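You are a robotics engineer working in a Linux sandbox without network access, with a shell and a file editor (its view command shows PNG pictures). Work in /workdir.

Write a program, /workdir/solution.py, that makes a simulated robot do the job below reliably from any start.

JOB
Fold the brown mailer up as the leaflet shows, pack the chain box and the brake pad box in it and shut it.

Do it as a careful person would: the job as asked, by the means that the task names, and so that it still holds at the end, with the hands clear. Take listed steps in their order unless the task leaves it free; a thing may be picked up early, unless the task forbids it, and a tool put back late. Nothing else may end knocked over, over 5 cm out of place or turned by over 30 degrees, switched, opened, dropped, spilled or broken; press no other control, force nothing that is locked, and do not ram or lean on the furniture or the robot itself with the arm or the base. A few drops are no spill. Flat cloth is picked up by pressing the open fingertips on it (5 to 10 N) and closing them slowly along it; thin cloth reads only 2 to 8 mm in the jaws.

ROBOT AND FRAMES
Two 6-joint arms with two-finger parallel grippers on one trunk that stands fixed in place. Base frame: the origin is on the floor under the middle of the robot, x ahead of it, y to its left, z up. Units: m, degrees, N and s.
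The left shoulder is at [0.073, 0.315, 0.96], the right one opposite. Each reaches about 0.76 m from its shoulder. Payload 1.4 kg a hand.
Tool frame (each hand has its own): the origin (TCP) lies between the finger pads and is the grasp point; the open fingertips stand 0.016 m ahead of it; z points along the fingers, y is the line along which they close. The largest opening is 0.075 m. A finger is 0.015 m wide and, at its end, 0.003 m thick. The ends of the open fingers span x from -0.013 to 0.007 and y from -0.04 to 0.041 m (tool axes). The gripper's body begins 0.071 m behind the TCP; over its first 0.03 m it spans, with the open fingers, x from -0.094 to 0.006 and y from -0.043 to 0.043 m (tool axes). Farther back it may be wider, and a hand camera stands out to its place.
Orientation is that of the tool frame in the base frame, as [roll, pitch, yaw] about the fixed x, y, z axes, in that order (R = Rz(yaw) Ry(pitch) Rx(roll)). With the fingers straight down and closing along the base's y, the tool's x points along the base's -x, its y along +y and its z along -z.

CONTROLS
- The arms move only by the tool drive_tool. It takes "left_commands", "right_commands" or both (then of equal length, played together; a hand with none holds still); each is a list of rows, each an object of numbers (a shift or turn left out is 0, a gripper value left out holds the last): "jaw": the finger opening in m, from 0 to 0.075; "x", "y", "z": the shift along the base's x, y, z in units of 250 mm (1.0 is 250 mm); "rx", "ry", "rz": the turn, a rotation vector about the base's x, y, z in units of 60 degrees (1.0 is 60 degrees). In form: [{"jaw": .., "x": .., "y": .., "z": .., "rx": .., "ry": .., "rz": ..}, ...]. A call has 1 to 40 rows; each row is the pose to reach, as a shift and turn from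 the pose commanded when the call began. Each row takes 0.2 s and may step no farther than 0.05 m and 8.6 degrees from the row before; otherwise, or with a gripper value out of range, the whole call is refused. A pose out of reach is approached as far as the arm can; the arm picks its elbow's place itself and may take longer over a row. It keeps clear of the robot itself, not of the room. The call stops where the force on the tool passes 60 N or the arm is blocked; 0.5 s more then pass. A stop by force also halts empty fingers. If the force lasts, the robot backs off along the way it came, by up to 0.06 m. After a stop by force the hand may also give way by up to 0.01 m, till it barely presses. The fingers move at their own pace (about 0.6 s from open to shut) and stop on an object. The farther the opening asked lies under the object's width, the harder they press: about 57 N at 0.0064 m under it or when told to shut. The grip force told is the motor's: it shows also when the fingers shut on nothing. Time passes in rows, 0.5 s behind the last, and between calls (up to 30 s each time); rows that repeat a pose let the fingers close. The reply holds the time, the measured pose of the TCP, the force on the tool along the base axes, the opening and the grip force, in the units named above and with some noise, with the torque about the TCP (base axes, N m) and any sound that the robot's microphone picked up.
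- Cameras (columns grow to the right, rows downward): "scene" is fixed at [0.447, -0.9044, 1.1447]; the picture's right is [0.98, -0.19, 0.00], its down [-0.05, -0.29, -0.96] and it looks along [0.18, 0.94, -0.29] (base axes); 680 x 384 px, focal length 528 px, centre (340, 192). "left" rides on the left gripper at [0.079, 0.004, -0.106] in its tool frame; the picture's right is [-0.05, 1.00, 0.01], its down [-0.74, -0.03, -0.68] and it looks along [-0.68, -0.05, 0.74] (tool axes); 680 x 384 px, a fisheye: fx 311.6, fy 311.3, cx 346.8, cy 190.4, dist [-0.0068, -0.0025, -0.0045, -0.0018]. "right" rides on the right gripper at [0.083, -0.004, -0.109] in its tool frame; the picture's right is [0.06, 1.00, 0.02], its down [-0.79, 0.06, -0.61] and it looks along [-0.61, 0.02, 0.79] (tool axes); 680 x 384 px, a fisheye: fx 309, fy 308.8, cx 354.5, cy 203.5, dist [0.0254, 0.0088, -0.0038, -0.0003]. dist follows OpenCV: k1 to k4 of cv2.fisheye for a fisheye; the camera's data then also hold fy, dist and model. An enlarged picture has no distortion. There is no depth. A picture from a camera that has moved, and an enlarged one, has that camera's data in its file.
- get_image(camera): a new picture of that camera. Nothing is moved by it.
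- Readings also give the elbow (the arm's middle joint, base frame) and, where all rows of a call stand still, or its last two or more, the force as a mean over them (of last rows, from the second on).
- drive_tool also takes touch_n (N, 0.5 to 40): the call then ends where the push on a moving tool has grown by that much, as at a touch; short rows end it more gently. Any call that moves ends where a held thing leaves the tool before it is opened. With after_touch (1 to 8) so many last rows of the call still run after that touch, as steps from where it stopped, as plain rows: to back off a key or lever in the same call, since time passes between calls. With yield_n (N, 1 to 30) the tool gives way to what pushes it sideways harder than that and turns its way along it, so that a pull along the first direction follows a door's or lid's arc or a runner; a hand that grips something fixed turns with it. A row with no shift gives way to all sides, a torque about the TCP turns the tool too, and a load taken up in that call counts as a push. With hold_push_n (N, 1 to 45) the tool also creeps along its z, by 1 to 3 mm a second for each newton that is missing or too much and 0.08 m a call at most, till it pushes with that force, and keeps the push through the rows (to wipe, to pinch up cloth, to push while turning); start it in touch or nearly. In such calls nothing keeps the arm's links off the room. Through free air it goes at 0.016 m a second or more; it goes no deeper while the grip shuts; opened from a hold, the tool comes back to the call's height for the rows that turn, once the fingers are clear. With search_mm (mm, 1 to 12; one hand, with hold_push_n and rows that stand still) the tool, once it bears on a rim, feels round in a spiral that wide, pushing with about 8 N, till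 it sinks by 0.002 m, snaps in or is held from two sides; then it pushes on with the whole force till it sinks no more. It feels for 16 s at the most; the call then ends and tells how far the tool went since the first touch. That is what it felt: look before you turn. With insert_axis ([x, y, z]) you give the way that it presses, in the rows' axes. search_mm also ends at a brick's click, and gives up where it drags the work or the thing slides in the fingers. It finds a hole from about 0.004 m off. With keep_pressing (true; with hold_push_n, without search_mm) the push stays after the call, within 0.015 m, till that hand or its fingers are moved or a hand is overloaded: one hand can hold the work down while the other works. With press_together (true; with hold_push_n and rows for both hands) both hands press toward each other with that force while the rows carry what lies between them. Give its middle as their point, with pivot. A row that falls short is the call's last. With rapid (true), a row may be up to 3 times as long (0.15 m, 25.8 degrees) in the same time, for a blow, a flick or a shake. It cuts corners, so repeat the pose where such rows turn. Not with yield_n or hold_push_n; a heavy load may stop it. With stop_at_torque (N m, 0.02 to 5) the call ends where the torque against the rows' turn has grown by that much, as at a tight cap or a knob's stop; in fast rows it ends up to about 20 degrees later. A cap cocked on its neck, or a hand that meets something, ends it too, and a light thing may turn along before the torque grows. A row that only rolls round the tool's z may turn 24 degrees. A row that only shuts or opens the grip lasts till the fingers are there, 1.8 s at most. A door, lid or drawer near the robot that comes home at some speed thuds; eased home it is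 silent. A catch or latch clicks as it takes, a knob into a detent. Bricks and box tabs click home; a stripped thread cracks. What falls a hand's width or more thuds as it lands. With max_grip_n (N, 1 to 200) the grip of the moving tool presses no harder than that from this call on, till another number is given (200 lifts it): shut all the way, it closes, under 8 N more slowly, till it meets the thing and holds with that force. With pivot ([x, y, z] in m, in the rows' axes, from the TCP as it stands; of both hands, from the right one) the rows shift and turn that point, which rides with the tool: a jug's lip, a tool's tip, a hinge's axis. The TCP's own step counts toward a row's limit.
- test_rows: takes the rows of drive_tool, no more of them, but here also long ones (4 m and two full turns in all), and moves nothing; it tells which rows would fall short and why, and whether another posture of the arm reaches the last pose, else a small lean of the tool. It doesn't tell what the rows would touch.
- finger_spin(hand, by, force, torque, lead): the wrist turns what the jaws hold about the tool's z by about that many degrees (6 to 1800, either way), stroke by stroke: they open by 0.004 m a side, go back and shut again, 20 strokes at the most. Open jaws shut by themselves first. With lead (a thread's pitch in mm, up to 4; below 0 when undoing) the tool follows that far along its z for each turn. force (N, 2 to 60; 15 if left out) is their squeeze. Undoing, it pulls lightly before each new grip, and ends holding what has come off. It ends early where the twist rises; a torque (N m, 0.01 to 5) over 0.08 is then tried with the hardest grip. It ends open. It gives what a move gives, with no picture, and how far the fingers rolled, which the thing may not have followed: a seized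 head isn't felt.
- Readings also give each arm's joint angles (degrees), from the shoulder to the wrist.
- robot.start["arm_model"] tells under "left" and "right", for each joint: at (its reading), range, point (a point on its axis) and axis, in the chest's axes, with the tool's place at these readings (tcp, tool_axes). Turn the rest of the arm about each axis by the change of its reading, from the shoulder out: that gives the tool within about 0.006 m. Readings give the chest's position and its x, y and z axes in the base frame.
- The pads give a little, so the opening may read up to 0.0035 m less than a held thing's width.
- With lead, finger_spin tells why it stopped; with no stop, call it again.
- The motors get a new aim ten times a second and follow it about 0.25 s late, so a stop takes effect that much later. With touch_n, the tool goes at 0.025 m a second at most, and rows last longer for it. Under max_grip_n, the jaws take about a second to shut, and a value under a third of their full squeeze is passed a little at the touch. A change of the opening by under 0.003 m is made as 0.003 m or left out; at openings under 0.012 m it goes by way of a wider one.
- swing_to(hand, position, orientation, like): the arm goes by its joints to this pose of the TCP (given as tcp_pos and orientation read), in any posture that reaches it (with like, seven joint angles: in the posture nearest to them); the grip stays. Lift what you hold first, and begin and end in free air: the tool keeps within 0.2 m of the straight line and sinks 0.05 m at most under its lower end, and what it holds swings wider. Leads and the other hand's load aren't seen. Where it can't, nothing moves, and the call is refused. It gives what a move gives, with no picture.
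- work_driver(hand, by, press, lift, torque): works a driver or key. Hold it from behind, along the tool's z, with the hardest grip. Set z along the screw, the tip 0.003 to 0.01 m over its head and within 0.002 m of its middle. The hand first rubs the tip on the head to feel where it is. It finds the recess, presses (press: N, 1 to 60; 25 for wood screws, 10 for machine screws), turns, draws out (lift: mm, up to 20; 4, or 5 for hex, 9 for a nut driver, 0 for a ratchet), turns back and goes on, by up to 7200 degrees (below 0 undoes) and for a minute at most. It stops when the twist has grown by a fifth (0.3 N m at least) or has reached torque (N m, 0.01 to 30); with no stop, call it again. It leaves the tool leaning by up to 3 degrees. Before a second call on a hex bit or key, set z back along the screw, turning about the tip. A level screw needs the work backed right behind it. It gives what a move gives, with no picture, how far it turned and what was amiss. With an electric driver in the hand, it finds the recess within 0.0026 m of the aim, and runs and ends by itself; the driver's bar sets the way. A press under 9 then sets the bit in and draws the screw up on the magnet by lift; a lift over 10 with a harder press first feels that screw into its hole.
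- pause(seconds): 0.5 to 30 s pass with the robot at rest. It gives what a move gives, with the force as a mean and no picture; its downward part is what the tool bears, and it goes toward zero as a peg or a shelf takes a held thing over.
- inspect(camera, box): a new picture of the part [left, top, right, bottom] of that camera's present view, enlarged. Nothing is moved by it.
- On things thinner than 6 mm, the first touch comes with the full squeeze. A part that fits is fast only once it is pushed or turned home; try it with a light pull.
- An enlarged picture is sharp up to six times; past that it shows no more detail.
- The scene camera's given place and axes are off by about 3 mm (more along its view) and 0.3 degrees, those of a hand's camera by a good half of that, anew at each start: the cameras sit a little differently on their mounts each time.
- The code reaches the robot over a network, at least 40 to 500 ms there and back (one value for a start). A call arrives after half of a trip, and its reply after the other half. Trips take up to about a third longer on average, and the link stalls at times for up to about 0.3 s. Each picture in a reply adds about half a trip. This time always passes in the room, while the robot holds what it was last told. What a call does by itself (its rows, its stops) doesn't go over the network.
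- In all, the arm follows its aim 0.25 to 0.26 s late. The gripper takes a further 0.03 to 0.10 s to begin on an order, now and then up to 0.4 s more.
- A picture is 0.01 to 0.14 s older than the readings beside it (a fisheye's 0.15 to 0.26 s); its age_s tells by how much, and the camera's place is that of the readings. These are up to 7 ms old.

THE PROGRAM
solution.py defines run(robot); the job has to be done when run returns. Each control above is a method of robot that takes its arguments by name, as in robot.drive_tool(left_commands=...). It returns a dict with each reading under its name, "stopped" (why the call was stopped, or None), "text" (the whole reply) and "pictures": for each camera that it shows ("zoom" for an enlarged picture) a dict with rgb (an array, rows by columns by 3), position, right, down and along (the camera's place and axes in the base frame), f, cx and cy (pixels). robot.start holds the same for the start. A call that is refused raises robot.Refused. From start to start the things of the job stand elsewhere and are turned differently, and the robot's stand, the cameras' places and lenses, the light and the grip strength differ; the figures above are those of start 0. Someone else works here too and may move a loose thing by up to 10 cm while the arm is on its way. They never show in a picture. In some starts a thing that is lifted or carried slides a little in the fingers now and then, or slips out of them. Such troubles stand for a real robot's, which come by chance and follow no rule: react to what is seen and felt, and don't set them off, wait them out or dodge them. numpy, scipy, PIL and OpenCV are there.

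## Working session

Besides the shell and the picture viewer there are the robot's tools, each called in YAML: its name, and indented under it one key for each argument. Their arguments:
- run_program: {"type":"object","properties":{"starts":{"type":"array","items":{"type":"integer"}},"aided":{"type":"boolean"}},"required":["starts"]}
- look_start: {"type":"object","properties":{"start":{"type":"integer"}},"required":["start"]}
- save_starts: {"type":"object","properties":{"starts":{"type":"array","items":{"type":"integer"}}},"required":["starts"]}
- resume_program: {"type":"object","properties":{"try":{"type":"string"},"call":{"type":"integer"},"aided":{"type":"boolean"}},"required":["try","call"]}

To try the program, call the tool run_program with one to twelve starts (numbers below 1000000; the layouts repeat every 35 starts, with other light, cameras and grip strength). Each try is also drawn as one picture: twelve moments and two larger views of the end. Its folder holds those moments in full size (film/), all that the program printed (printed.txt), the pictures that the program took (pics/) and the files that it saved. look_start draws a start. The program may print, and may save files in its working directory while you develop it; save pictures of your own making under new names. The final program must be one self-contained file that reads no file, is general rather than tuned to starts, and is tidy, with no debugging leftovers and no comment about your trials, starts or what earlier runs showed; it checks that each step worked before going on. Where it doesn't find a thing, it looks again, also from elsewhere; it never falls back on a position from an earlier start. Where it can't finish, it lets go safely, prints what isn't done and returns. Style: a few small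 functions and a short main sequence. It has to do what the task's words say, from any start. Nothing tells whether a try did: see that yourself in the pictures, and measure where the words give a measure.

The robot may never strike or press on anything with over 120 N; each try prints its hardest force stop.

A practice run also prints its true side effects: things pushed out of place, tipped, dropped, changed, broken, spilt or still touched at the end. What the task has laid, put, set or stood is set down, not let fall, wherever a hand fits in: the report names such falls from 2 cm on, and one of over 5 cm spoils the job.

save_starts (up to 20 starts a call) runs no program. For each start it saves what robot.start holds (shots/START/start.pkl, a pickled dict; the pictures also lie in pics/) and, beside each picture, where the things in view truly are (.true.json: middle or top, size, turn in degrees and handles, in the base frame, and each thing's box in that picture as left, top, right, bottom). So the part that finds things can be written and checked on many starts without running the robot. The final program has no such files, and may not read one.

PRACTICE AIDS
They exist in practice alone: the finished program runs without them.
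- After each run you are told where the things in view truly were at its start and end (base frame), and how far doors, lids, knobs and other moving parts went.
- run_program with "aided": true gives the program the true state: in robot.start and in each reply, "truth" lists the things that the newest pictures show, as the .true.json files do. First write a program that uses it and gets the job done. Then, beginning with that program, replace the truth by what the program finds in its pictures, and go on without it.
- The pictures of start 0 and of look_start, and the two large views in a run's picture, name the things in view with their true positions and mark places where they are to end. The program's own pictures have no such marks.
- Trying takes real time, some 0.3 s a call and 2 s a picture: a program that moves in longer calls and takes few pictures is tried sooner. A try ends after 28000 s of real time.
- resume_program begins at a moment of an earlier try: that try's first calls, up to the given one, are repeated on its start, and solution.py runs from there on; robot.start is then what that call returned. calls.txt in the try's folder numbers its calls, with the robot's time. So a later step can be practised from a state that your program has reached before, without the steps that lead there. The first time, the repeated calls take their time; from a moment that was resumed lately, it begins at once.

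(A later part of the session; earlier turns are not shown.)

```bash
cd /workdir; ls; wc -l src/*.py dev/*.py; cat solution.py
```

```text
ck
dev
pics
runs
shots
solution.py
src
start0
   82 src/a_geometry.py
   93 src/b_mailer.py
  107 src/c_arm.py
  123 src/d_motion.py
  135 src/e_vision.py
   59 src/f_survey.py
  115 src/g_walls.py
   29 src/h_sides.py
    4 dev/build.py
   44 dev/calfit.py
   56 dev/chk.py
   32 dev/dry.py
   23 dev/exp_cal.py
  105 dev/harness.py
   47 dev/kin0.py
   90 dev/lab.py
   22 dev/off.py
   10 dev/sheet.py
   11 dev/t.py
   63 dev/vis0.py
 1250 total
import sys;sys.path.insert(0,'/workdir/dev')
from harness import *
def run(robot):
    rig,m=begin(robot);L,R=rig.arms[LEFT],rig.arms[RIGHT];rig.talk=0
    sync(angles=False);hold_down(rig,m,LEFT,70,0,24)
    sync(angles=False);fold_ear(rig,m,RIGHT,BACK,BACK_EAR)
    sync(angles=False);fold_ear(rig,m,RIGHT,FRONT,FRONT_EAR)
    mark('ears')
    sync(angles=False);raise_side(rig,m,RIGHT)
    mark('raised')
```

```bash
cd /workdir; cat src/a_geometry.py src/b_mailer.py src/c_arm.py
```

```text
"""Fold the mailer as the leaflet shows, pack the chain box and the brake pad box, and shut it.

Lengths are in mm and angles in degrees. The world frame lies under the base frame, z = 0 on the mat.
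The mailer's frame lies under the middle of its floor, x to its right side and y toward its lid.
A hand's pose is that of the point between its fingertips.
"""
import cv2
import numpy as np
from numpy.linalg import inv, norm
from scipy.spatial.transform import Rotation

X, Y, Z = np.eye(3)
LEFT, RIGHT = -1, 1


class Trouble(Exception):
    """A step did not work."""


# ---------------------------------------------------------------- geometry

def rot(axis, angle=1.0):
    return cv2.Rodrigues(np.radians(angle) * np.asarray(axis, float))[0]


def pose(turn=np.eye(3), place=(0, 0, 0)):
    result = np.eye(4)
    result[:3, :3], result[:3, 3] = turn, place
    return result


def shift(x=0, y=0, z=0):
    return pose(place=(x, y, z))


def from_axes(axes, metres):
    return pose(Rotation.from_matrix(np.transpose(axes)).as_matrix(), 1000 * np.array(metres))


def about(point, axis, angle=1.0):
    turn = rot(axis, angle)
    return pose(turn, point - turn @ point)


def lying(x, y, yaw):
    return pose(rot(Z, yaw), (x, y, 0))


def twist(six):
    return pose(rot(six[3:]), six[:3])


def untwist(frame):
    return np.r_[frame[:3, 3], Rotation.from_matrix(frame[:3, :3]).as_rotvec(degrees=True)]


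def carry(frame, points):
    return np.asarray(points, float) @ frame[:3, :3].T + frame[:3, 3]


def heading(angle):
    return rot(Z, angle)[:, 0]


def bearing(vector):
    return np.degrees(np.arctan2(vector[1], vector[0]))


def wrap(angle, period=360):
    return (angle + period / 2) % period - period / 2


def hand_at(point, camera, lean=0, toward=0):
    """Fingers down with the camera on the given bearing, then leaning toward another bearing."""
    return pose(rot(heading(toward + 90), lean) @ rot(Z, camera) @ np.diag([1.0, -1, -1]), point)


def jacobian(function, values, step=0.01):
    here = function(values)
    return here, np.array([function(values + d) - here for d in step * np.eye(len(values))]).T / step


# ---------------------------------------------------------------- the mailer's cut

CARD = 3.0
FLOOR, FRONT, BACK, LID, FLAP = 'floor', 'front wall', 'back wall', 'lid', 'tuck flap'
FRONT_EAR, BACK_EAR, OUTER, RIM, INNER, WING = (
    {LEFT: 'left ' + name, RIGHT: 'right ' + name}
    for name in ('front ear', 'back ear', 'outer wall', 'wall top', 'inner wall', 'wing'))


def cut_panels():
    """Each panel of the flat blank: its parent, a point on its crease, the way out from that, its outline."""
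    def mirrored(half, flip):
        return np.vstack([half, np.multiply(half[::-1], flip)])

    ear = np.array([(90, 56.8), (135.4, 56.8), (139.4, 60.5), (139.4, 98.5), (114.8, 112.7), (90, 114.4)])
    wing = np.array([(82.3, 119.2), (91.2, 120.4), (99.9, 124.1), (108.8, 130.1), (117.8, 138.8),
                     (126.7, 149.7), (135.4, 162.9), (135.4, 194.7), (82.3, 214.1)])
    flap = [(77.3, 221.2), (77.3, 255.6), (75.5, 263.8), (71.1, 270.8), (64.1, 275.2), (55.9, 277)]
    panels = {FLOOR: (None, 0, Y, mirrored([(93.3, -54), (93.3, 54)], (-1, 1))),
              FRONT: (FLOOR, 54, -Y, mirrored([(90, -117), (90, -54)], (-1, 1))),
              BACK: (FLOOR, 54, Y, mirrored([(90, 54), (90, 117)], (-1, 1))),
              LID: (BACK, 117, Y, mirrored([(82.3, 117), (82.3, 221.2)], (-1, 1))),
              FLAP: (LID, 221.2, Y, mirrored(flap, (-1, 1)))}
    for s in (LEFT, RIGHT):
        panels[FRONT_EAR[s]] = FRONT, 90, s * X, ear * (s, -1)
        panels[BACK_EAR[s]] = BACK, 90, s * X, ear * (s, 1)
        panels[WING[s]] = LID, 82.3, s * X, wing * (s, 1)
        panels[OUTER[s]] = FLOOR, 93.3, s * X, mirrored([(s * 93.3, 55.3), (s * 156.3, 55.3)], (1, -1))
        panels[RIM[s]] = OUTER[s], 156.3, s * X, mirrored([(s * 156.3, 51.3), (s * 163.2, 51.3)], (1, -1))
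        panels[INNER[s]] = RIM[s], 163.2, s * X, mirrored([(s * 163.2, 51.3), (s * 223.4, 47.8)], (1, -1))
    return {name: (parent, reach * out + CARD / 2 * Z, out, outline)
            for name, (parent, reach, out, outline) in panels.items()}


PANELS = cut_panels()


def sides_of(outline):
    """The start, the run and the outward normal of each side of a convex outline."""
    run = np.roll(outline, -1, 0) - outline
    normal = run[:, ::-1] * (1, -1) / norm(run, axis=1)[:, None]
    return outline, run, normal * np.sign(((outline - outline.mean(0)) * normal).sum(1))[:, None]


def outside(outline, points):
    """How far points lie outside a convex outline."""
    start, _, normal = sides_of(outline)
    return (points[..., :2] @ normal.T - (start * normal).sum(1)).max(-1)


def cut_edges(name):
    """Points along a panel's plain cut edges, with their outward normals."""
    rows = np.array([(*(start + run * part), 0, *normal, 0)
                     for start, run, normal in zip(*sides_of(PANELS[name][3]))
                     for part in np.arange(2, norm(run) - 1, 4) / norm(run)])
    points, normals = rows[:, :3], rows[:, 3:]
    x, y = abs(points[:, :2]).T
    plain = ~((x > 223) & (y > 16) & (y < 41)) & ~((x < 13) & (points[:, 1] < -116))
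    for panel in PANELS.values():
        plain &= outside(panel[3], points + 0.5 * normals) > 0
    return points[plain], normals[plain]


EDGES = {name: cut_edges(name) for name in PANELS}


class Mailer:
    """Where the mailer is thought to lie (x, y, yaw) and how far each crease is folded."""

    def __init__(self, place, angles=None):
        self.place = np.array(place, float)
        self.angles = dict(angles or dict.fromkeys(PANELS, 0.0))

    @property
    def frame(self):
        return lying(*self.place)

    def folds(self, changes={}):
        """For each panel, the motion from the flat blank to its folded place, in the mailer's frame."""
        angles, folds = {**self.angles, **changes}, {None: np.eye(4)}
        for name, (parent, crease, out, _) in PANELS.items():
            folds[name] = folds[parent] @ about(crease, (out[1], -out[0], 0), angles[name])
        return folds

    def spot(self, name, flat_point, changes={}):
        return carry(self.folds(changes)[name], flat_point)

    def hand(self, side, point, camera, lean=0, toward=0):
        """A hand's pose in the world from one given for the mailer's right side."""
        camera, toward = 90 + side * (camera - 90), 90 + side * (toward - 90)
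        return self.frame @ hand_at(np.multiply(point, (side, 1, 1)), camera, lean, toward)


# ---------------------------------------------------------------- the arms

JOINTS = [0, 1, 3, 4, 5, 6]
TIPS = shift(1.5, 0, 16)
LINK_WEIGHTS = np.array([14.4, 9.6, 4.6, 3.9, 6.9])
PUSH_STEP = 2.5
GIVE = np.array([0.27, 0.22, 0.3, 5, 5, 6])  # of each joint, per N m
# An arm's errors: joint offsets, sag of four joints per N m, camera tilt, place over the mat, shoulder tilt.
USUAL_ERRORS = np.r_[np.zeros(6), 0.04, 0.13, 0.45, 0.9, 0, 0, 0, 0, 0, -740, 0, -0.7]
ERROR_SPREAD = np.r_[0.4, 0.6, 0.6, 3, 2, 2, 0.04, 0.06, 0.15, 0.2, [0.15] * 3, 15, 3, 20, 0.3, 0.4]


class Arm:
    """One arm's kinematics, with the errors between its readings and its true pose."""

    def __init__(self, start, side):
        self.side, self.name = side, 'left' if side == LEFT else 'right'
        model = {key: np.array(value) for key, value in start['arm_model'][self.name].items()}
        chest = from_axes(start['chest axes'], start['chest position'])
        self.zero, self.range = model['at'][JOINTS], model['range'][JOINTS]
        self.points = carry(chest, 1000 * model['point'][JOINTS])
        axes = model['axis'][JOINTS] @ chest[:3, :3].T
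        self.axes = axes / norm(axes, axis=1)[:, None]
        self.tips = chest @ from_axes(model['tool_axes'], model['tcp']) @ TIPS
        self.errors, self.mat_tint = USUAL_ERRORS, None
        self.read(start)
        self.aim, self.order, self.jaw = self.joints, self.reading, self.opening
        self.push = self.load = np.zeros(3)
        lens = start['pictures'][self.name]
        self.mount = inv(self.reading) @ from_axes([lens['right'], lens['down'], lens['along']], lens['position'])

    def read(self, reply):
        self.joints = np.array(reply[self.name + '_joint angles'])[JOINTS]
        turn = Rotation.from_euler('xyz', reply[self.name + '_orientation'], degrees=True).as_matrix()
        self.reading = from_axes(turn.T, reply[self.name + '_tcp_pos']) @ TIPS
        self.opening = 1000 * reply[self.name + '_grip_width']
        self.force = np.array(reply[self.name + '_wrist_force'])

    def chain(self, joints):
        """The hand's pose and each joint's point and axis, in the base frame of a faultless arm."""
        frame, points, axes = np.eye(4), np.zeros((6, 3)), np.zeros((6, 3))
        for j, angle in enumerate(joints - self.zero):
            points[j], axes[j] = carry(frame, self.points[j]), frame[:3, :3] @ self.axes[j]
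            frame = frame @ about(self.points[j], self.axes[j], angle)
        return frame @ self.tips, points, axes

    def slack(self, joints, errors):
        """How far the joints truly stand from their readings."""
        hand, points, axes = self.chain(joints)
        centres = np.vstack([(points[1:4] + points[2:5]) / 2, points[5] - 40 * hand[:3, 2],
                             carry(hand, (-42, 0, -106))])
        levers = np.array([LINK_WEIGHTS[j:] @ (centres[j:] - points[j + 1]) for j in range(4)]) / 1000
        torques = axes[1:5, 1] * levers[:, 0] - axes[1:5, 0] * levers[:, 1]
        return errors[:6] + np.r_[0, errors[6:10] * torques, 0]

    def stand(self, errors):
        return shift(*errors[13:16]) @ about(self.points[1], (*errors[16:], 0))

    def true_pose(self, joints, errors=None):
        errors = self.errors if errors is None else errors
        return self.stand(errors) @ self.chain(joints + self.slack(joints, errors))[0]

    def correction(self, joints, errors=None):
        """What takes a pose that is read at these joints to the true one."""
        return self.true_pose(joints, errors) @ inv(self.chain(joints)[0])

    @property
    def goal(self):
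        return self.true_pose(self.aim)

    @property
    def hand(self):
        return self.correction(self.joints) @ self.reading

    @property
    def tip(self):
        """Where the fingertips are, as the arm bends under its push by more than the readings tell."""
        return self.hand[:3, 3] - 0.8 * self.load

    def step_to(self, aim):
        """Take the next aim, with the soft joints wound up for the push that the fingertips are to give."""
        hand, points, axes = self.chain(aim)
        self.load = self.load + (self.push - self.load) / max(1, norm(self.push - self.load) / PUSH_STEP)
        torques = np.cross(axes, hand[:3, 3] - points) @ self.load / 1000
        self.aim, self.order = aim, self.chain(aim + GIVE * torques)[0]

    def solve(self, target, seed=None):
        """The joint readings that bring the hand to a pose, and their margin to the joints' limits."""
        target = inv(self.stand(self.errors)) @ target
        if seed is None:
            swing = bearing(carry(target, (-45, 0, -190)) - self.points[0])
            seed = (self.side * swing, 40, 70, 50, 90, self.side * wrap(swing - bearing(-target[:3, 0])))
        joints = np.array(seed, float)
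        for _ in range(40):
            hand, points, axes = self.chain(joints)
            turn = cv2.Rodrigues(target[:3, :3] @ hand[:3, :3].T)[0].ravel()
            miss = np.r_[target[:3, 3] - hand[:3, 3], 200 * turn]
            if norm(miss) < 0.05:
                break
            slope = np.hstack([np.cross(axes, hand[:3, 3] - points), 200 * axes])
            step = np.degrees(np.linalg.solve(slope @ slope.T + 10 * np.eye(6), slope @ miss))
            joints += step * min(1, 25 / abs(step).max())
        joints = wrap(joints - self.slack(joints - self.errors[:6], self.errors))
        margin = min((joints - self.range[:, 0]).min(), (self.range[:, 1] - joints).min())
        return joints, margin if norm(miss) < 1 else -norm(miss)
```

```bash
cd /workdir; cat src/d_motion.py src/g_walls.py src/h_sides.py
```

```text
class Rig:
    """Moves the hands, in true poses of the world frame, and takes pictures."""

    def __init__(self, robot):
        self.robot = robot
        self.arms = {side: Arm(robot.start, side) for side in (LEFT, RIGHT)}
        self.unsure = set(self.arms)

    def call(self, control, **arguments):
        reply = getattr(self.robot, control)(**arguments)
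        for arm in self.arms.values():
            arm.read(reply)
        return reply

    def wait(self, seconds):
        self.call('pause', seconds=seconds)

    def play(self, tracks, **options):
        """Run rows of joint angles, for one arm or both."""
        count = max(map(len, tracks.values()))
        for first in range(0, count, 40):
            commands = {}
            for side, track in tracks.items():
                arm, rows = self.arms[side], []
                begin = arm.order @ inv(TIPS)
                for row in range(first, min(count, first + 40)):
                    arm.step_to(track[min(row, len(track) - 1)])
                    tcp = arm.order @ inv(TIPS)
                    values = *(tcp - begin)[:3, 3] / 250, *untwist(tcp @ inv(begin))[3:] / 60, min(arm.jaw, 75) / 1000
                    rows.append(dict(zip(('x', 'y', 'z', 'rx', 'ry', 'rz', 'jaw'), map(float, values))))
                commands[arm.name + '_commands'] = rows
            reply = self.call('drive_tool', **commands, **options)
            if reply['stopped'] or 'out of reach' in reply['text']:
                for side in tracks:
                    self.arms[side].aim, self.arms[side].order = self.arms[side].joints, self.arms[side].reading
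                self.unsure |= set(tracks)
                raise Trouble('a move fell short (%s)' % (reply['stopped'] or 'out of reach'))

    def joints_for(self, side, target, seed=None):
        joints, margin = self.arms[side].solve(target, seed)
        if margin < 0:
            raise Trouble('a place is out of reach for the %s hand' % self.arms[side].name)
        return joints

    def trace(self, paths, pace=10, **options):
        """Take hands along straight lines through poses, by so many mm a row; two hands keep in step."""
        tracks = {side: [self.arms[side].aim] for side in paths}
        last = [self.arms[side].goal for side in paths]
        for poses in zip(*paths.values()):
            steps = [np.r_[(b - a)[:3, 3], untwist(b @ inv(a))[3:]] for a, b in zip(last, poses)]
            count = 1 + int(max(max(norm(step[:3]) / pace, norm(step[3:]) / 7) for step in steps))
            for side, start, step in zip(paths, last, steps):
                for part in np.arange(1, count + 1) / count:
                    target = pose(rot(step[3:], part) @ start[:3, :3], start[:3, 3] + part * step[:3])
                    tracks[side].append(self.joints_for(side, target, tracks[side][-1]))
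            last = poses
        self.play({side: track[1:] for side, track in tracks.items()}, **options)

    def labour(self, paths, most=10):
        """Trace against a load: at each pose the push is set anew by how far the soft wrist trails."""
        for poses in zip(*paths.values()):
            self.trace({side: [target] for side, target in zip(paths, poses)}, 6)
            for side, target in zip(paths, poses):
                arm = self.arms[side]
                push = arm.push + 0.2 * (target[:3, 3] - arm.tip)
                arm.push = push / max(1, norm(push) / most)
            if getattr(self,'talk',0): log(f'p{norm(arm.push):.1f}', *paths)  #DBG

    def glide(self, targets):
        """Take hands through free air to poses, joint by joint."""
        tracks = {}
        for side, target in targets.items():
            arm, end = self.arms[side], self.joints_for(side, target)
            poses = [arm.chain(joints)[0] for joints in np.linspace(arm.aim, end, 9)]
            steps = [untwist(inv(a) @ b) for a, b in zip(poses, poses[1:])]
            count = 1 + int(8 * max(max(norm(step[:3]) / 40, norm(step[3:]) / 8) for step in steps))
            tracks[side] = np.linspace(arm.aim, end, count + 1)[1:]
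        self.play(tracks)
        for side in self.unsure & set(targets):
            self.restate(self.arms[side])

    def rise(self, *sides, height=90):
        """Stop pushing and take the hands straight up."""
        if any(self.arms[side].push.any() for side in sides):
            self.press(dict.fromkeys(sides, 0 * Z))
        goals = {side: self.arms[side].goal for side in sides}
        self.trace({side: [shift(z=max(0, height - goal[2, 3])) @ goal] for side, goal in goals.items()}, 20)

    def reach(self, targets, jaw, height=120):
        """Go up, over and gently down to poses."""
        self.rise(*targets, height=height)
        for side in targets:
            self.arms[side].jaw = jaw
        self.glide({side: shift(z=height - target[2, 3]) @ target for side, target in targets.items()})
        self.trace({side: [shift(z=6) @ target, shift(z=3) @ target, target] for side, target in targets.items()}, 20)

    def restate(self, arm):
        """Rows are relative: give the pose once outright, so that the robot's order is known."""
        tcp = arm.order @ inv(TIPS)
        angles = Rotation.from_matrix(tcp[:3, :3]).as_euler('xyz', degrees=True)
        self.call('swing_to', hand=arm.name, position=list(tcp[:3, 3] / 1000), orientation=list(angles))
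        self.unsure.discard(arm.side)

    def park(self, *sides):
        self.glide({side: hand_at((290, -430 * side, 200), 180 + 30 * side) for side in sides})

    def grip(self, side, jaw, **options):
        self.arms[side].jaw = jaw
        self.play({side: [self.arms[side].aim] * 2}, **options)

    def press(self, pushes):
        """Push with these forces from where the hands stand, and through the moves that follow."""
        for side, push in pushes.items():
            self.arms[side].push = push
        count = 1 + int(max(norm(arm.push - arm.load) for arm in self.arms.values()) / PUSH_STEP)
        self.play({side: [self.arms[side].aim] * count for side in pushes})

    def look(self, side):
        arm = self.arms[side]
        self.wait(0.5)
        return View(self.robot.get_image(camera=arm.name)['pictures'][arm.name], arm)


# ---------------------------------------------------------------- folding the tray

def finger(mailer, side, point, out, toward_robot, jaw=0):
    """A hand that closes along the mailer's x and leans outward, with its outer fingertip at the point."""
    return mailer.hand(side, point, -90, out) @ pose(rot(Y, -toward_robot), (0, side * jaw / 2, 0))


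def hold_down(rig, mailer, side, x, y, jaw):
    """Press the card on the mat with both fingertips."""
    spot = mailer.hand(side, (x, y, CARD + 0.5), 0, 35)
    rig.reach({side: spot}, jaw)
    rig.press({side: -28 * Z})


def drag(rig, mailer, place):
    """Slide the blank toward a place with a fingertip of each hand on its floor."""
    move = np.r_[place[:2] - mailer.place[:2], wrap(place[2] - mailer.place[2])]
    paths = {}
    for side, arm in rig.arms.items():
        arm.jaw = 0
        paths[side] = [hand_at(np.r_[mailer.place[:2] + part * move[:2], CARD] + 75 * heading((part - 0.5) * move[2] - 90 * side),
                               -110 * side, 35, -110 * side) for part in np.linspace(0, 1, 6)]
    rig.reach({side: path[0] for side, path in paths.items()}, 0)
    rig.press({side: 3 * (path[-1] - path[0])[:3, 3] / max(15, norm(path[-1] - path[0])) - 7 * Z for side, path in paths.items()})
    rig.trace(paths, 8)
    mailer.place = mailer.place + move
    log('dragged', LEFT, RIGHT)
    rig.rise(LEFT, RIGHT)


def lift_edge(rig, mailer, side, panel, x, y, slant=14):
    """Push a finger's pad against an edge that lies on the mat and bend it up, so that a finger fits under it."""
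    def edge(angle, gap=0):
        return finger(mailer, side, mailer.spot(panel[RIGHT], (x + gap, y, -0.5), {panel[RIGHT]: angle}), 10, slant, 40)

    rig.reach({side: edge(0, 4)}, 40, 90)
    rig.trace({side: [edge(0)]}, 1.5)
    rig.press({side: mailer.frame[:3, :3] @ (-6 * side, 0, -2)})
    rig.trace({side: [edge(angle) for angle in range(10, 51, 10)]}, 2)
    log('edge', side)
    rig.trace({side: [edge(40), edge(30)]}, 4)
    rig.press({side: 0 * Z})
    rig.trace({side: [edge(25, 15)]})


def behind_wall(mailer, wall, angle, x, radius, under):
    return mailer.spot(wall, (x, (54 + radius) * PANELS[wall][2][1], -under), {wall: angle})


def scoop_lid(rig, mailer, side):
    """Slide one finger in under a wing and bend the back wall part way up by the lid."""
    def at(angle, x, under, lean, slant):
        return finger(mailer, side, behind_wall(mailer, BACK, angle, x, 108, under), lean, slant, 72)

    lift_edge(rig, mailer, side, WING, 135.4, 175, 25)
    rig.arms[side].jaw = 72
    rig.trace({side: [finger(mailer, side, point, 64, 25, 72) for point in ((165, 172, 30), (142, 172, 5), (92, 166, 5))]})
    arc = [at(4, 80, 0, 66, 25), at(8, 66, 5, 68, 25), at(16, 60, 7, 72, 20), at(30, 60, 9, 76, 15), at(45, 60, 10, 76, 15), at(60, 60, 10, 76, 15)]
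    rig.labour({side: arc}, 8)
    rig.arms[side].push = 0 * Z
    rig.trace({side: arc[-2:2:-1] + [at(22, 60, 9, 72, 20), at(22, 165, 9, 72, 20)]})


def tip_up(rig, mailer, side):
    """Press the bent-up lid down on the mat: the blank rocks over, and the front wall stands clear of the mat."""
    arc = [finger(mailer, side, behind_wall(mailer, BACK, angle, 30, 100, -4), 10, 25) for angle in (50, 35, 20, 10, 2)]
    rig.reach({side: arc[0]}, 0, 130)
    rig.trace({side: arc}, 6)
    log('tipped');shot()
    rig.rise(side, height=140)
    log('left')


def raise_back(rig, mailer, side):
    def at(angle, x=60):
        return finger(mailer, side, behind_wall(mailer, BACK, angle, x, 105, np.interp(angle, (45, 90, 140), (14, 10, 5))),
                      np.interp(angle, (18, 40, 85, 130), (66, 72, 72, 55)), np.interp(angle, (20, 70), (25, 12)))

    arc = [at(angle) for angle in (18, 28, 40, 55, 70, 85, 100, 115, 130, 140, 144)]
    hold_down(rig, mailer, -side, 30, -2, 30)
    sync(angles=False)
    rig.reach({side: at(18, 165)}, 0, 130)
    rig.labour({side: arc[:6]}, 8)
    rig.arms[side].push = 0 * Z
    rig.trace({side: arc[4:0:-1] + [at(24, 165)]})
    hold_down(rig, mailer, -side, 200, 0, 75)
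    log('moved')
    sync(angles=False)
    arc = [at(angle, np.interp(angle, (85, 130), (60, 30))) for angle in (28, 40, 55, 70, 85, 100, 115, 130, 140)]
    rig.labour({side: arc}, 8)
    rig.arms[side].push = -5 * Z
    rig.trace({side: [shift(z=-10) @ arc[-1]]})
    shot()
    rig.wait(20)
    rig.arms[side].push = 0 * Z
    rig.trace({side: arc[:1:-1] + [at(55, 165)]})
    log('rel')


def crease_front(rig, mailer, side):
    arc = [mailer.hand(side, behind_wall(mailer, FRONT, angle, 45, 50, np.interp(angle, (10, 30, 90), (5, 12, 3))), 0, 42, np.interp(angle, (50, 130), (-65, -25)))
           for angle in (10, 25, 40, 55, 70, 85, 100, 115, 130, 143, 148)]
    rig.reach({side: shift(*20 * Z - 18 * mailer.frame[:3, 1]) @ arc[0]}, 0, 140)
    rig.trace({side: arc[:1]})
    log('under', side);shot()
    hold_down(rig, mailer, -side, -10, 38, 26)
    log('down', side);shot()
    rig.labour({side: arc + arc[-1:]}, 10)
    shot()
    rig.wait(20)
    rig.arms[side].push = 0 * Z
    rig.trace({side: arc[:2:-1]})
    log('rel')


def ear_pose(mailer, side, wall, ear, angle):
    way = PANELS[wall][2][1]
    point = mailer.spot(ear[RIGHT], (127, way * 84, np.interp(angle, (0, 70), (-8, -4))), {ear[RIGHT]: angle, wall: np.interp(angle, (0, 30), (80, 88))})
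    if wall == BACK:
        return mailer.hand(side, point, -90, 55, np.interp(angle, (-15, 35, 125), (-20, -55, -70)))
    return mailer.hand(side, point, 0, 38, -15)


def fold_ear(rig, mailer, side, wall, ear):
    at = lambda angle: ear_pose(mailer, side, wall, ear, angle)
    arc = [at(angle) for angle in (-15, 10, 35, 60, 85, 105, 125)]
    rig.reach({side: shift(*mailer.frame[:3, 0] * 30 * side) @ arc[0]}, 0, 90)
    rig.labour({side: arc}, 5)
    shot()
    rig.wait(5)
    rig.arms[side].push = 0 * Z
    rig.trace({side: [at(105), at(85), at(50), shift(*mailer.frame[:3, 0] * 45 * side) @ at(35)]})
    log('ear')


def raise_side(rig, mailer, side):
    lift_edge(rig, mailer, side, OUTER, 223.4, 0)
    arc = [finger(mailer, side, mailer.spot(OUTER[RIGHT], (205, -8, -under), {OUTER[RIGHT]: angle}), lean, 20, 40)
           for angle, under, lean in ((12, 10, 45), (30, 10, 45), (50, 6, 40), (70, 2, 30), (90, 0, 25))]
    rig.trace({side: [shift(*mailer.frame[:3, 0] * 35 * side) @ arc[0]]})
    rig.labour({side: arc}, 6)
    shot()
```

```bash
cd /workdir; cat src/e_vision.py src/f_survey.py
```

```text
# ---------------------------------------------------------------- pictures

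def sample(image, pixels):
    flat = pixels.reshape(-1, pixels.shape[-2], 2).astype(np.float32)
    return cv2.remap(image, flat, None, cv2.INTER_LINEAR).reshape(pixels.shape[:-1] + image.shape[2:])


def blurred(image, sigma):
    return cv2.GaussianBlur(image.astype(np.float32), (0, 0), sigma)


class View:
    """A picture of a hand's camera, with the places that show the mat and that may show card."""

    def __init__(self, picture, arm):
        self.picture, self.arm, self.joints, self.reading = picture, arm, arm.joints, arm.reading
        self.camera = self.placed(arm.errors)
        self.rgb = blurred(picture['rgb'], 0.6)
        red, green, blue = cv2.split(blurred(picture['rgb'], 1.5) + 10)
        self.blueness = np.log(blue / green)
        plain = (green > 60) & (self.blueness < 0.05)
        self.mat_tint = arm.mat_tint or np.percentile(np.log(red / green)[plain], 4)
        self.redness = np.log(red / green) - self.mat_tint
        self.mat = blurred(plain & (self.redness < 0.16), 1)
        self.card = blurred((red > 80) & (self.redness > 0.23), 1)

    def placed(self, errors):
        return self.arm.correction(self.joints, errors) @ self.reading @ pose(rot(errors[10:13])) @ self.arm.mount

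    def pixels(self, points, camera=None):
        camera, picture = self.camera if camera is None else camera, self.picture
        rays = (points - camera[:3, 3]) @ camera[:3, :3]
        across = np.hypot(rays[..., 0], rays[..., 1]) + 1e-9
        angle = np.arctan2(across, rays[..., 2])
        radius = np.where(angle < 1.15, angle * np.polyval([*picture['dist'][::-1], 1], angle ** 2), 9)
        focal, centre = (picture['f'], picture['fy']), (picture['cx'] - 0.5, picture['cy'] - 0.5)
        return rays[..., :2] * (radius / across)[..., None] * focal + centre

    def across(self, points, normals, camera=None):
        """The pixels of points on level edges and the edges' outward normals in the picture."""
        pixels = self.pixels(points, camera)
        along = self.pixels(points + np.cross(Z, normals), camera) - pixels
        return pixels, along[:, ::-1] * (-1, 1) / (norm(along, axis=1)[:, None] + 1e-9)


CELL = 4
GRID = np.stack(np.meshgrid(np.arange(0, 900, CELL), np.arange(-700, 700, CELL), 0, indexing='ij'), -1)[:, :, 0]
BLANK_EDGE, BLANK_NORMALS = (np.vstack(part) for part in zip(*EDGES.values()))


def search_blank(view):
    """Roughly where the flat blank lies, by its outline against the mat."""
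    pixels = view.pixels(GRID)
    mat, card = sample(view.mat, pixels), sample(view.card, pixels)
    best = (-np.inf, None)
    for yaw in range(0, 360, 5):
        shape = np.zeros((161, 161), np.float32)
        for *_, outline in PANELS.values():
            cv2.fillConvexPoly(shape, np.int32(80.5 + (outline @ rot(Z, yaw)[:2, :2].T)[:, ::-1] / CELL), 1)
        ring = cv2.dilate(shape, np.ones((17, 17))) - shape
        score = cv2.matchTemplate(card - 2 * mat, shape, cv2.TM_CCORR) + 3 * cv2.matchTemplate(mat, ring, cv2.TM_CCORR)
        _, top, _, (column, row) = cv2.minMaxLoc(score)
        best = max(best, (top, (*GRID[row + 80, column + 80, :2], wrap(yaw))))
    return np.array(best[1], float)


def peak(profiles):
    """The height and the fractional index of each row's highest value."""
    index = np.clip(profiles.argmax(1), 1, profiles.shape[1] - 2)
    before, top, after = (profiles[np.arange(len(index)), index + k] for k in (-1, 0, 1))
    return top, index + np.clip((before - after) / (2 * (before - 2 * top + after) - 1e-6), -1, 1)


def sight_blank(view, camera, doubt):
    """The camera's pose in the flat blank's frame and its weight, from a guess off by up to doubt degrees."""
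    edge, normals = BLANK_EDGE + CARD * Z, BLANK_NORMALS

    def contrast(trial):
        inner, outer = (view.pixels(edge[::3] + gap * normals[::3], trial) for gap in (-7, 7))
        return sample(view.card, inner) @ sample(view.mat, outer)

    turns = np.arange(-doubt, doubt + 0.1)
    camera = max((camera @ pose(rot((a, b, c))) for a in turns for b in turns for c in turns[::2]), key=contrast)
    near_mat, red = cv2.dilate(view.mat, np.ones((5, 5))), view.rgb[..., 0].copy()
    for reach in (16, 12, 8, 5, 3, 2, 2):
        pixels, out = view.across(edge, normals, camera)
        line = pixels[:, None] + np.arange(-reach - 1, reach + 1.1, 0.5)[:, None] * out[:, None]
        likely = sample(view.card, line - 3 * out[:, None]) * sample(near_mat, line + 3 * out[:, None]) > 0.3
        shades = sample(red, line)
        drop, index = peak((shades[:, :-2] - shades[:, 2:]) * likely[:, 1:-1])
        seen = (drop > 10) & (pixels > 3).all(1) & (pixels < np.subtract(red.shape[::-1], 4)).all(1)
        found = pixels + (index / 2 - reach - 0.4)[:, None] * out
        for _ in range(3):
            miss, slope = jacobian(lambda move: ((view.pixels(edge[seen], camera @ twist(move)) - found[seen])
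                                                 * out[seen]).sum(1), np.zeros(6))
            weighted = slope.T / (1 + (5 * miss / reach) ** 2)
            weight = weighted @ slope + 0.02 * np.eye(6)
            camera = camera @ twist(-np.linalg.solve(weight, weighted @ miss))
    if (abs(miss) < 1).sum() < max(100, 0.8 * seen.sum()):
        return None
    return camera, np.linalg.cholesky(inv(0.5 * inv(weight) + np.diag([0.1] * 3 + [0.004] * 3))).T


def align_camera(arm, views):
    """Correct the camera's place on the hand by where it shows the open fingertips."""
    tips, found = np.array([(4.2, -39.2, -1), (4.2, 39.2, -1)]), []
    mean, steps = np.mean([view.rgb[..., 1] for view in views], 0), np.arange(-10, 10, 0.125)
    for guess in views[0].pixels(tips, arm.mount):
        patch = guess + np.stack(np.meshgrid(steps, steps + 3), -1)
        shades = sample(mean, patch)
        found.append(patch[2 * shades < np.median(shades[:40]) + np.percentile(shades, 2)][:400].mean(0))
    miss, slope = jacobian(lambda move: (views[0].pixels(tips, arm.mount @ shift(*move)) - found).ravel(), np.zeros(3))
    move = -np.linalg.lstsq(slope, miss, rcond=None)[0]
    if norm(move) < 9:
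        arm.mount = arm.mount @ shift(*move)


def calibrate(arms, place, sights):
    """Fit both arms' errors and the blank's place to the cameras' poses as seen against the blank."""
    size = len(USUAL_ERRORS)
    usual, spread = np.r_[place, USUAL_ERRORS, USUAL_ERRORS], np.r_[[100] * 3, ERROR_SPREAD, ERROR_SPREAD]
    values = np.r_[place, arms[LEFT].errors, arms[RIGHT].errors]
    for _ in range(2):
        normal, pull = np.diag(spread ** -2.0), (usual - values) / spread ** 2
        for view, camera, weight in sights:
            own = np.r_[:3, 3 + size * (view.arm.side == RIGHT) + np.arange(size)]
            miss, slope = jacobian(lambda v: weight @ untwist(inv(lying(*v[:3]) @ camera) @ view.placed(v[3:])),
                                   values[own])
            normal[np.ix_(own, own)] += slope.T @ slope
            pull[own] -= slope.T @ miss
        values = values + np.linalg.solve(normal, pull)
    place, arms[LEFT].errors, arms[RIGHT].errors = np.split(values, [3, 3 + size])
    return place


def viewpoint(arm, attitude, target, distance):
    """The hand's pose, turned as given, from which its camera sees the target just above the fingers."""
    return shift(*(target - carry(attitude @ arm.mount, (0, -0.3 * distance, distance)))) @ attitude


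def survey_poses(arm, mailer, count=9):
    """Poses from which the blank is in view, as different from each other as the arm allows."""
    random, found = np.random.default_rng(0), []
    middle = carry(mailer.frame, (0, 50, 0))
    home = bearing(arm.points[0] - middle)
    for _ in range(400):
        roll, lean, tilt, distance = random.uniform((-100, -10, -45, 260), (100, 55, 45, 400))
        attitude = pose(rot(heading(home), tilt)) @ hand_at((0, 0, 0), home + roll, lean, home)
        target = viewpoint(arm, attitude, middle, distance)
        parts = carry(target, [(0, 0, 0), (100, 0, -130), (-45, 0, -190)])
        if parts[:, 2].min() > 110 and parts[:, 0].min() > 230 and parts[:, 0].max() < mailer.place[0] + 180:
            joints, margin = arm.solve(target)
            if margin > 6 and joints[2] > 75 and (arm.side * parts[:, 1]).max() < 190:
                found.append((joints * (3, 2, 1, 1.5, 1.5, 0.7), target))
    chosen = found[:1]
    while 0 < len(chosen) < count:
        chosen.append(max(found, key=lambda new: min(norm(new[0] - old[0]) for old in chosen)))
    return [target for joints, target in sorted(chosen, key=lambda entry: entry[0][5])]


def spot_blank(rig, side):
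    """Look for the flat blank from one place after another."""
    arm = rig.arms[side]
    for y, turn in ((80, 0), (200, 40), (-20, 0), (120, 80)):
        rig.glide({side: hand_at((400, -y * side, 260), 180 + turn * side, 20, 180 + turn * side)})
        view = rig.look(side)
        place = search_blank(view)
        sight = sight_blank(view, inv(lying(*place)) @ view.camera, 4)
        if sight:
            arm.mat_tint = view.mat_tint
            return place, (view, *sight)
    raise Trouble('the flat mailer is not to be seen')


def survey(rig):
    """Find the flat blank and, with it as the pattern, each arm's errors."""
    sights = []
    for side, arm in rig.arms.items():
        rig.park(-side)
        guess, sight = spot_blank(rig, side)
        place = calibrate(rig.arms, place if sights else guess, sights + [sight])
        sights.append(sight)
        for number, target in enumerate(survey_poses(arm, Mailer(place))):
            rig.glide({side: target})
            view = rig.look(side)
            sight = sight_blank(view, inv(lying(*place)) @ view.camera, 6 if number < 3 else 2)
            if sight:
                sights.append((view, *sight))
                place = calibrate(rig.arms, place, sights)
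        align_camera(arm, [view for view, *_ in sights if view.arm is arm])
    place = calibrate(rig.arms, place, sights)
    return Mailer(place), sights
```

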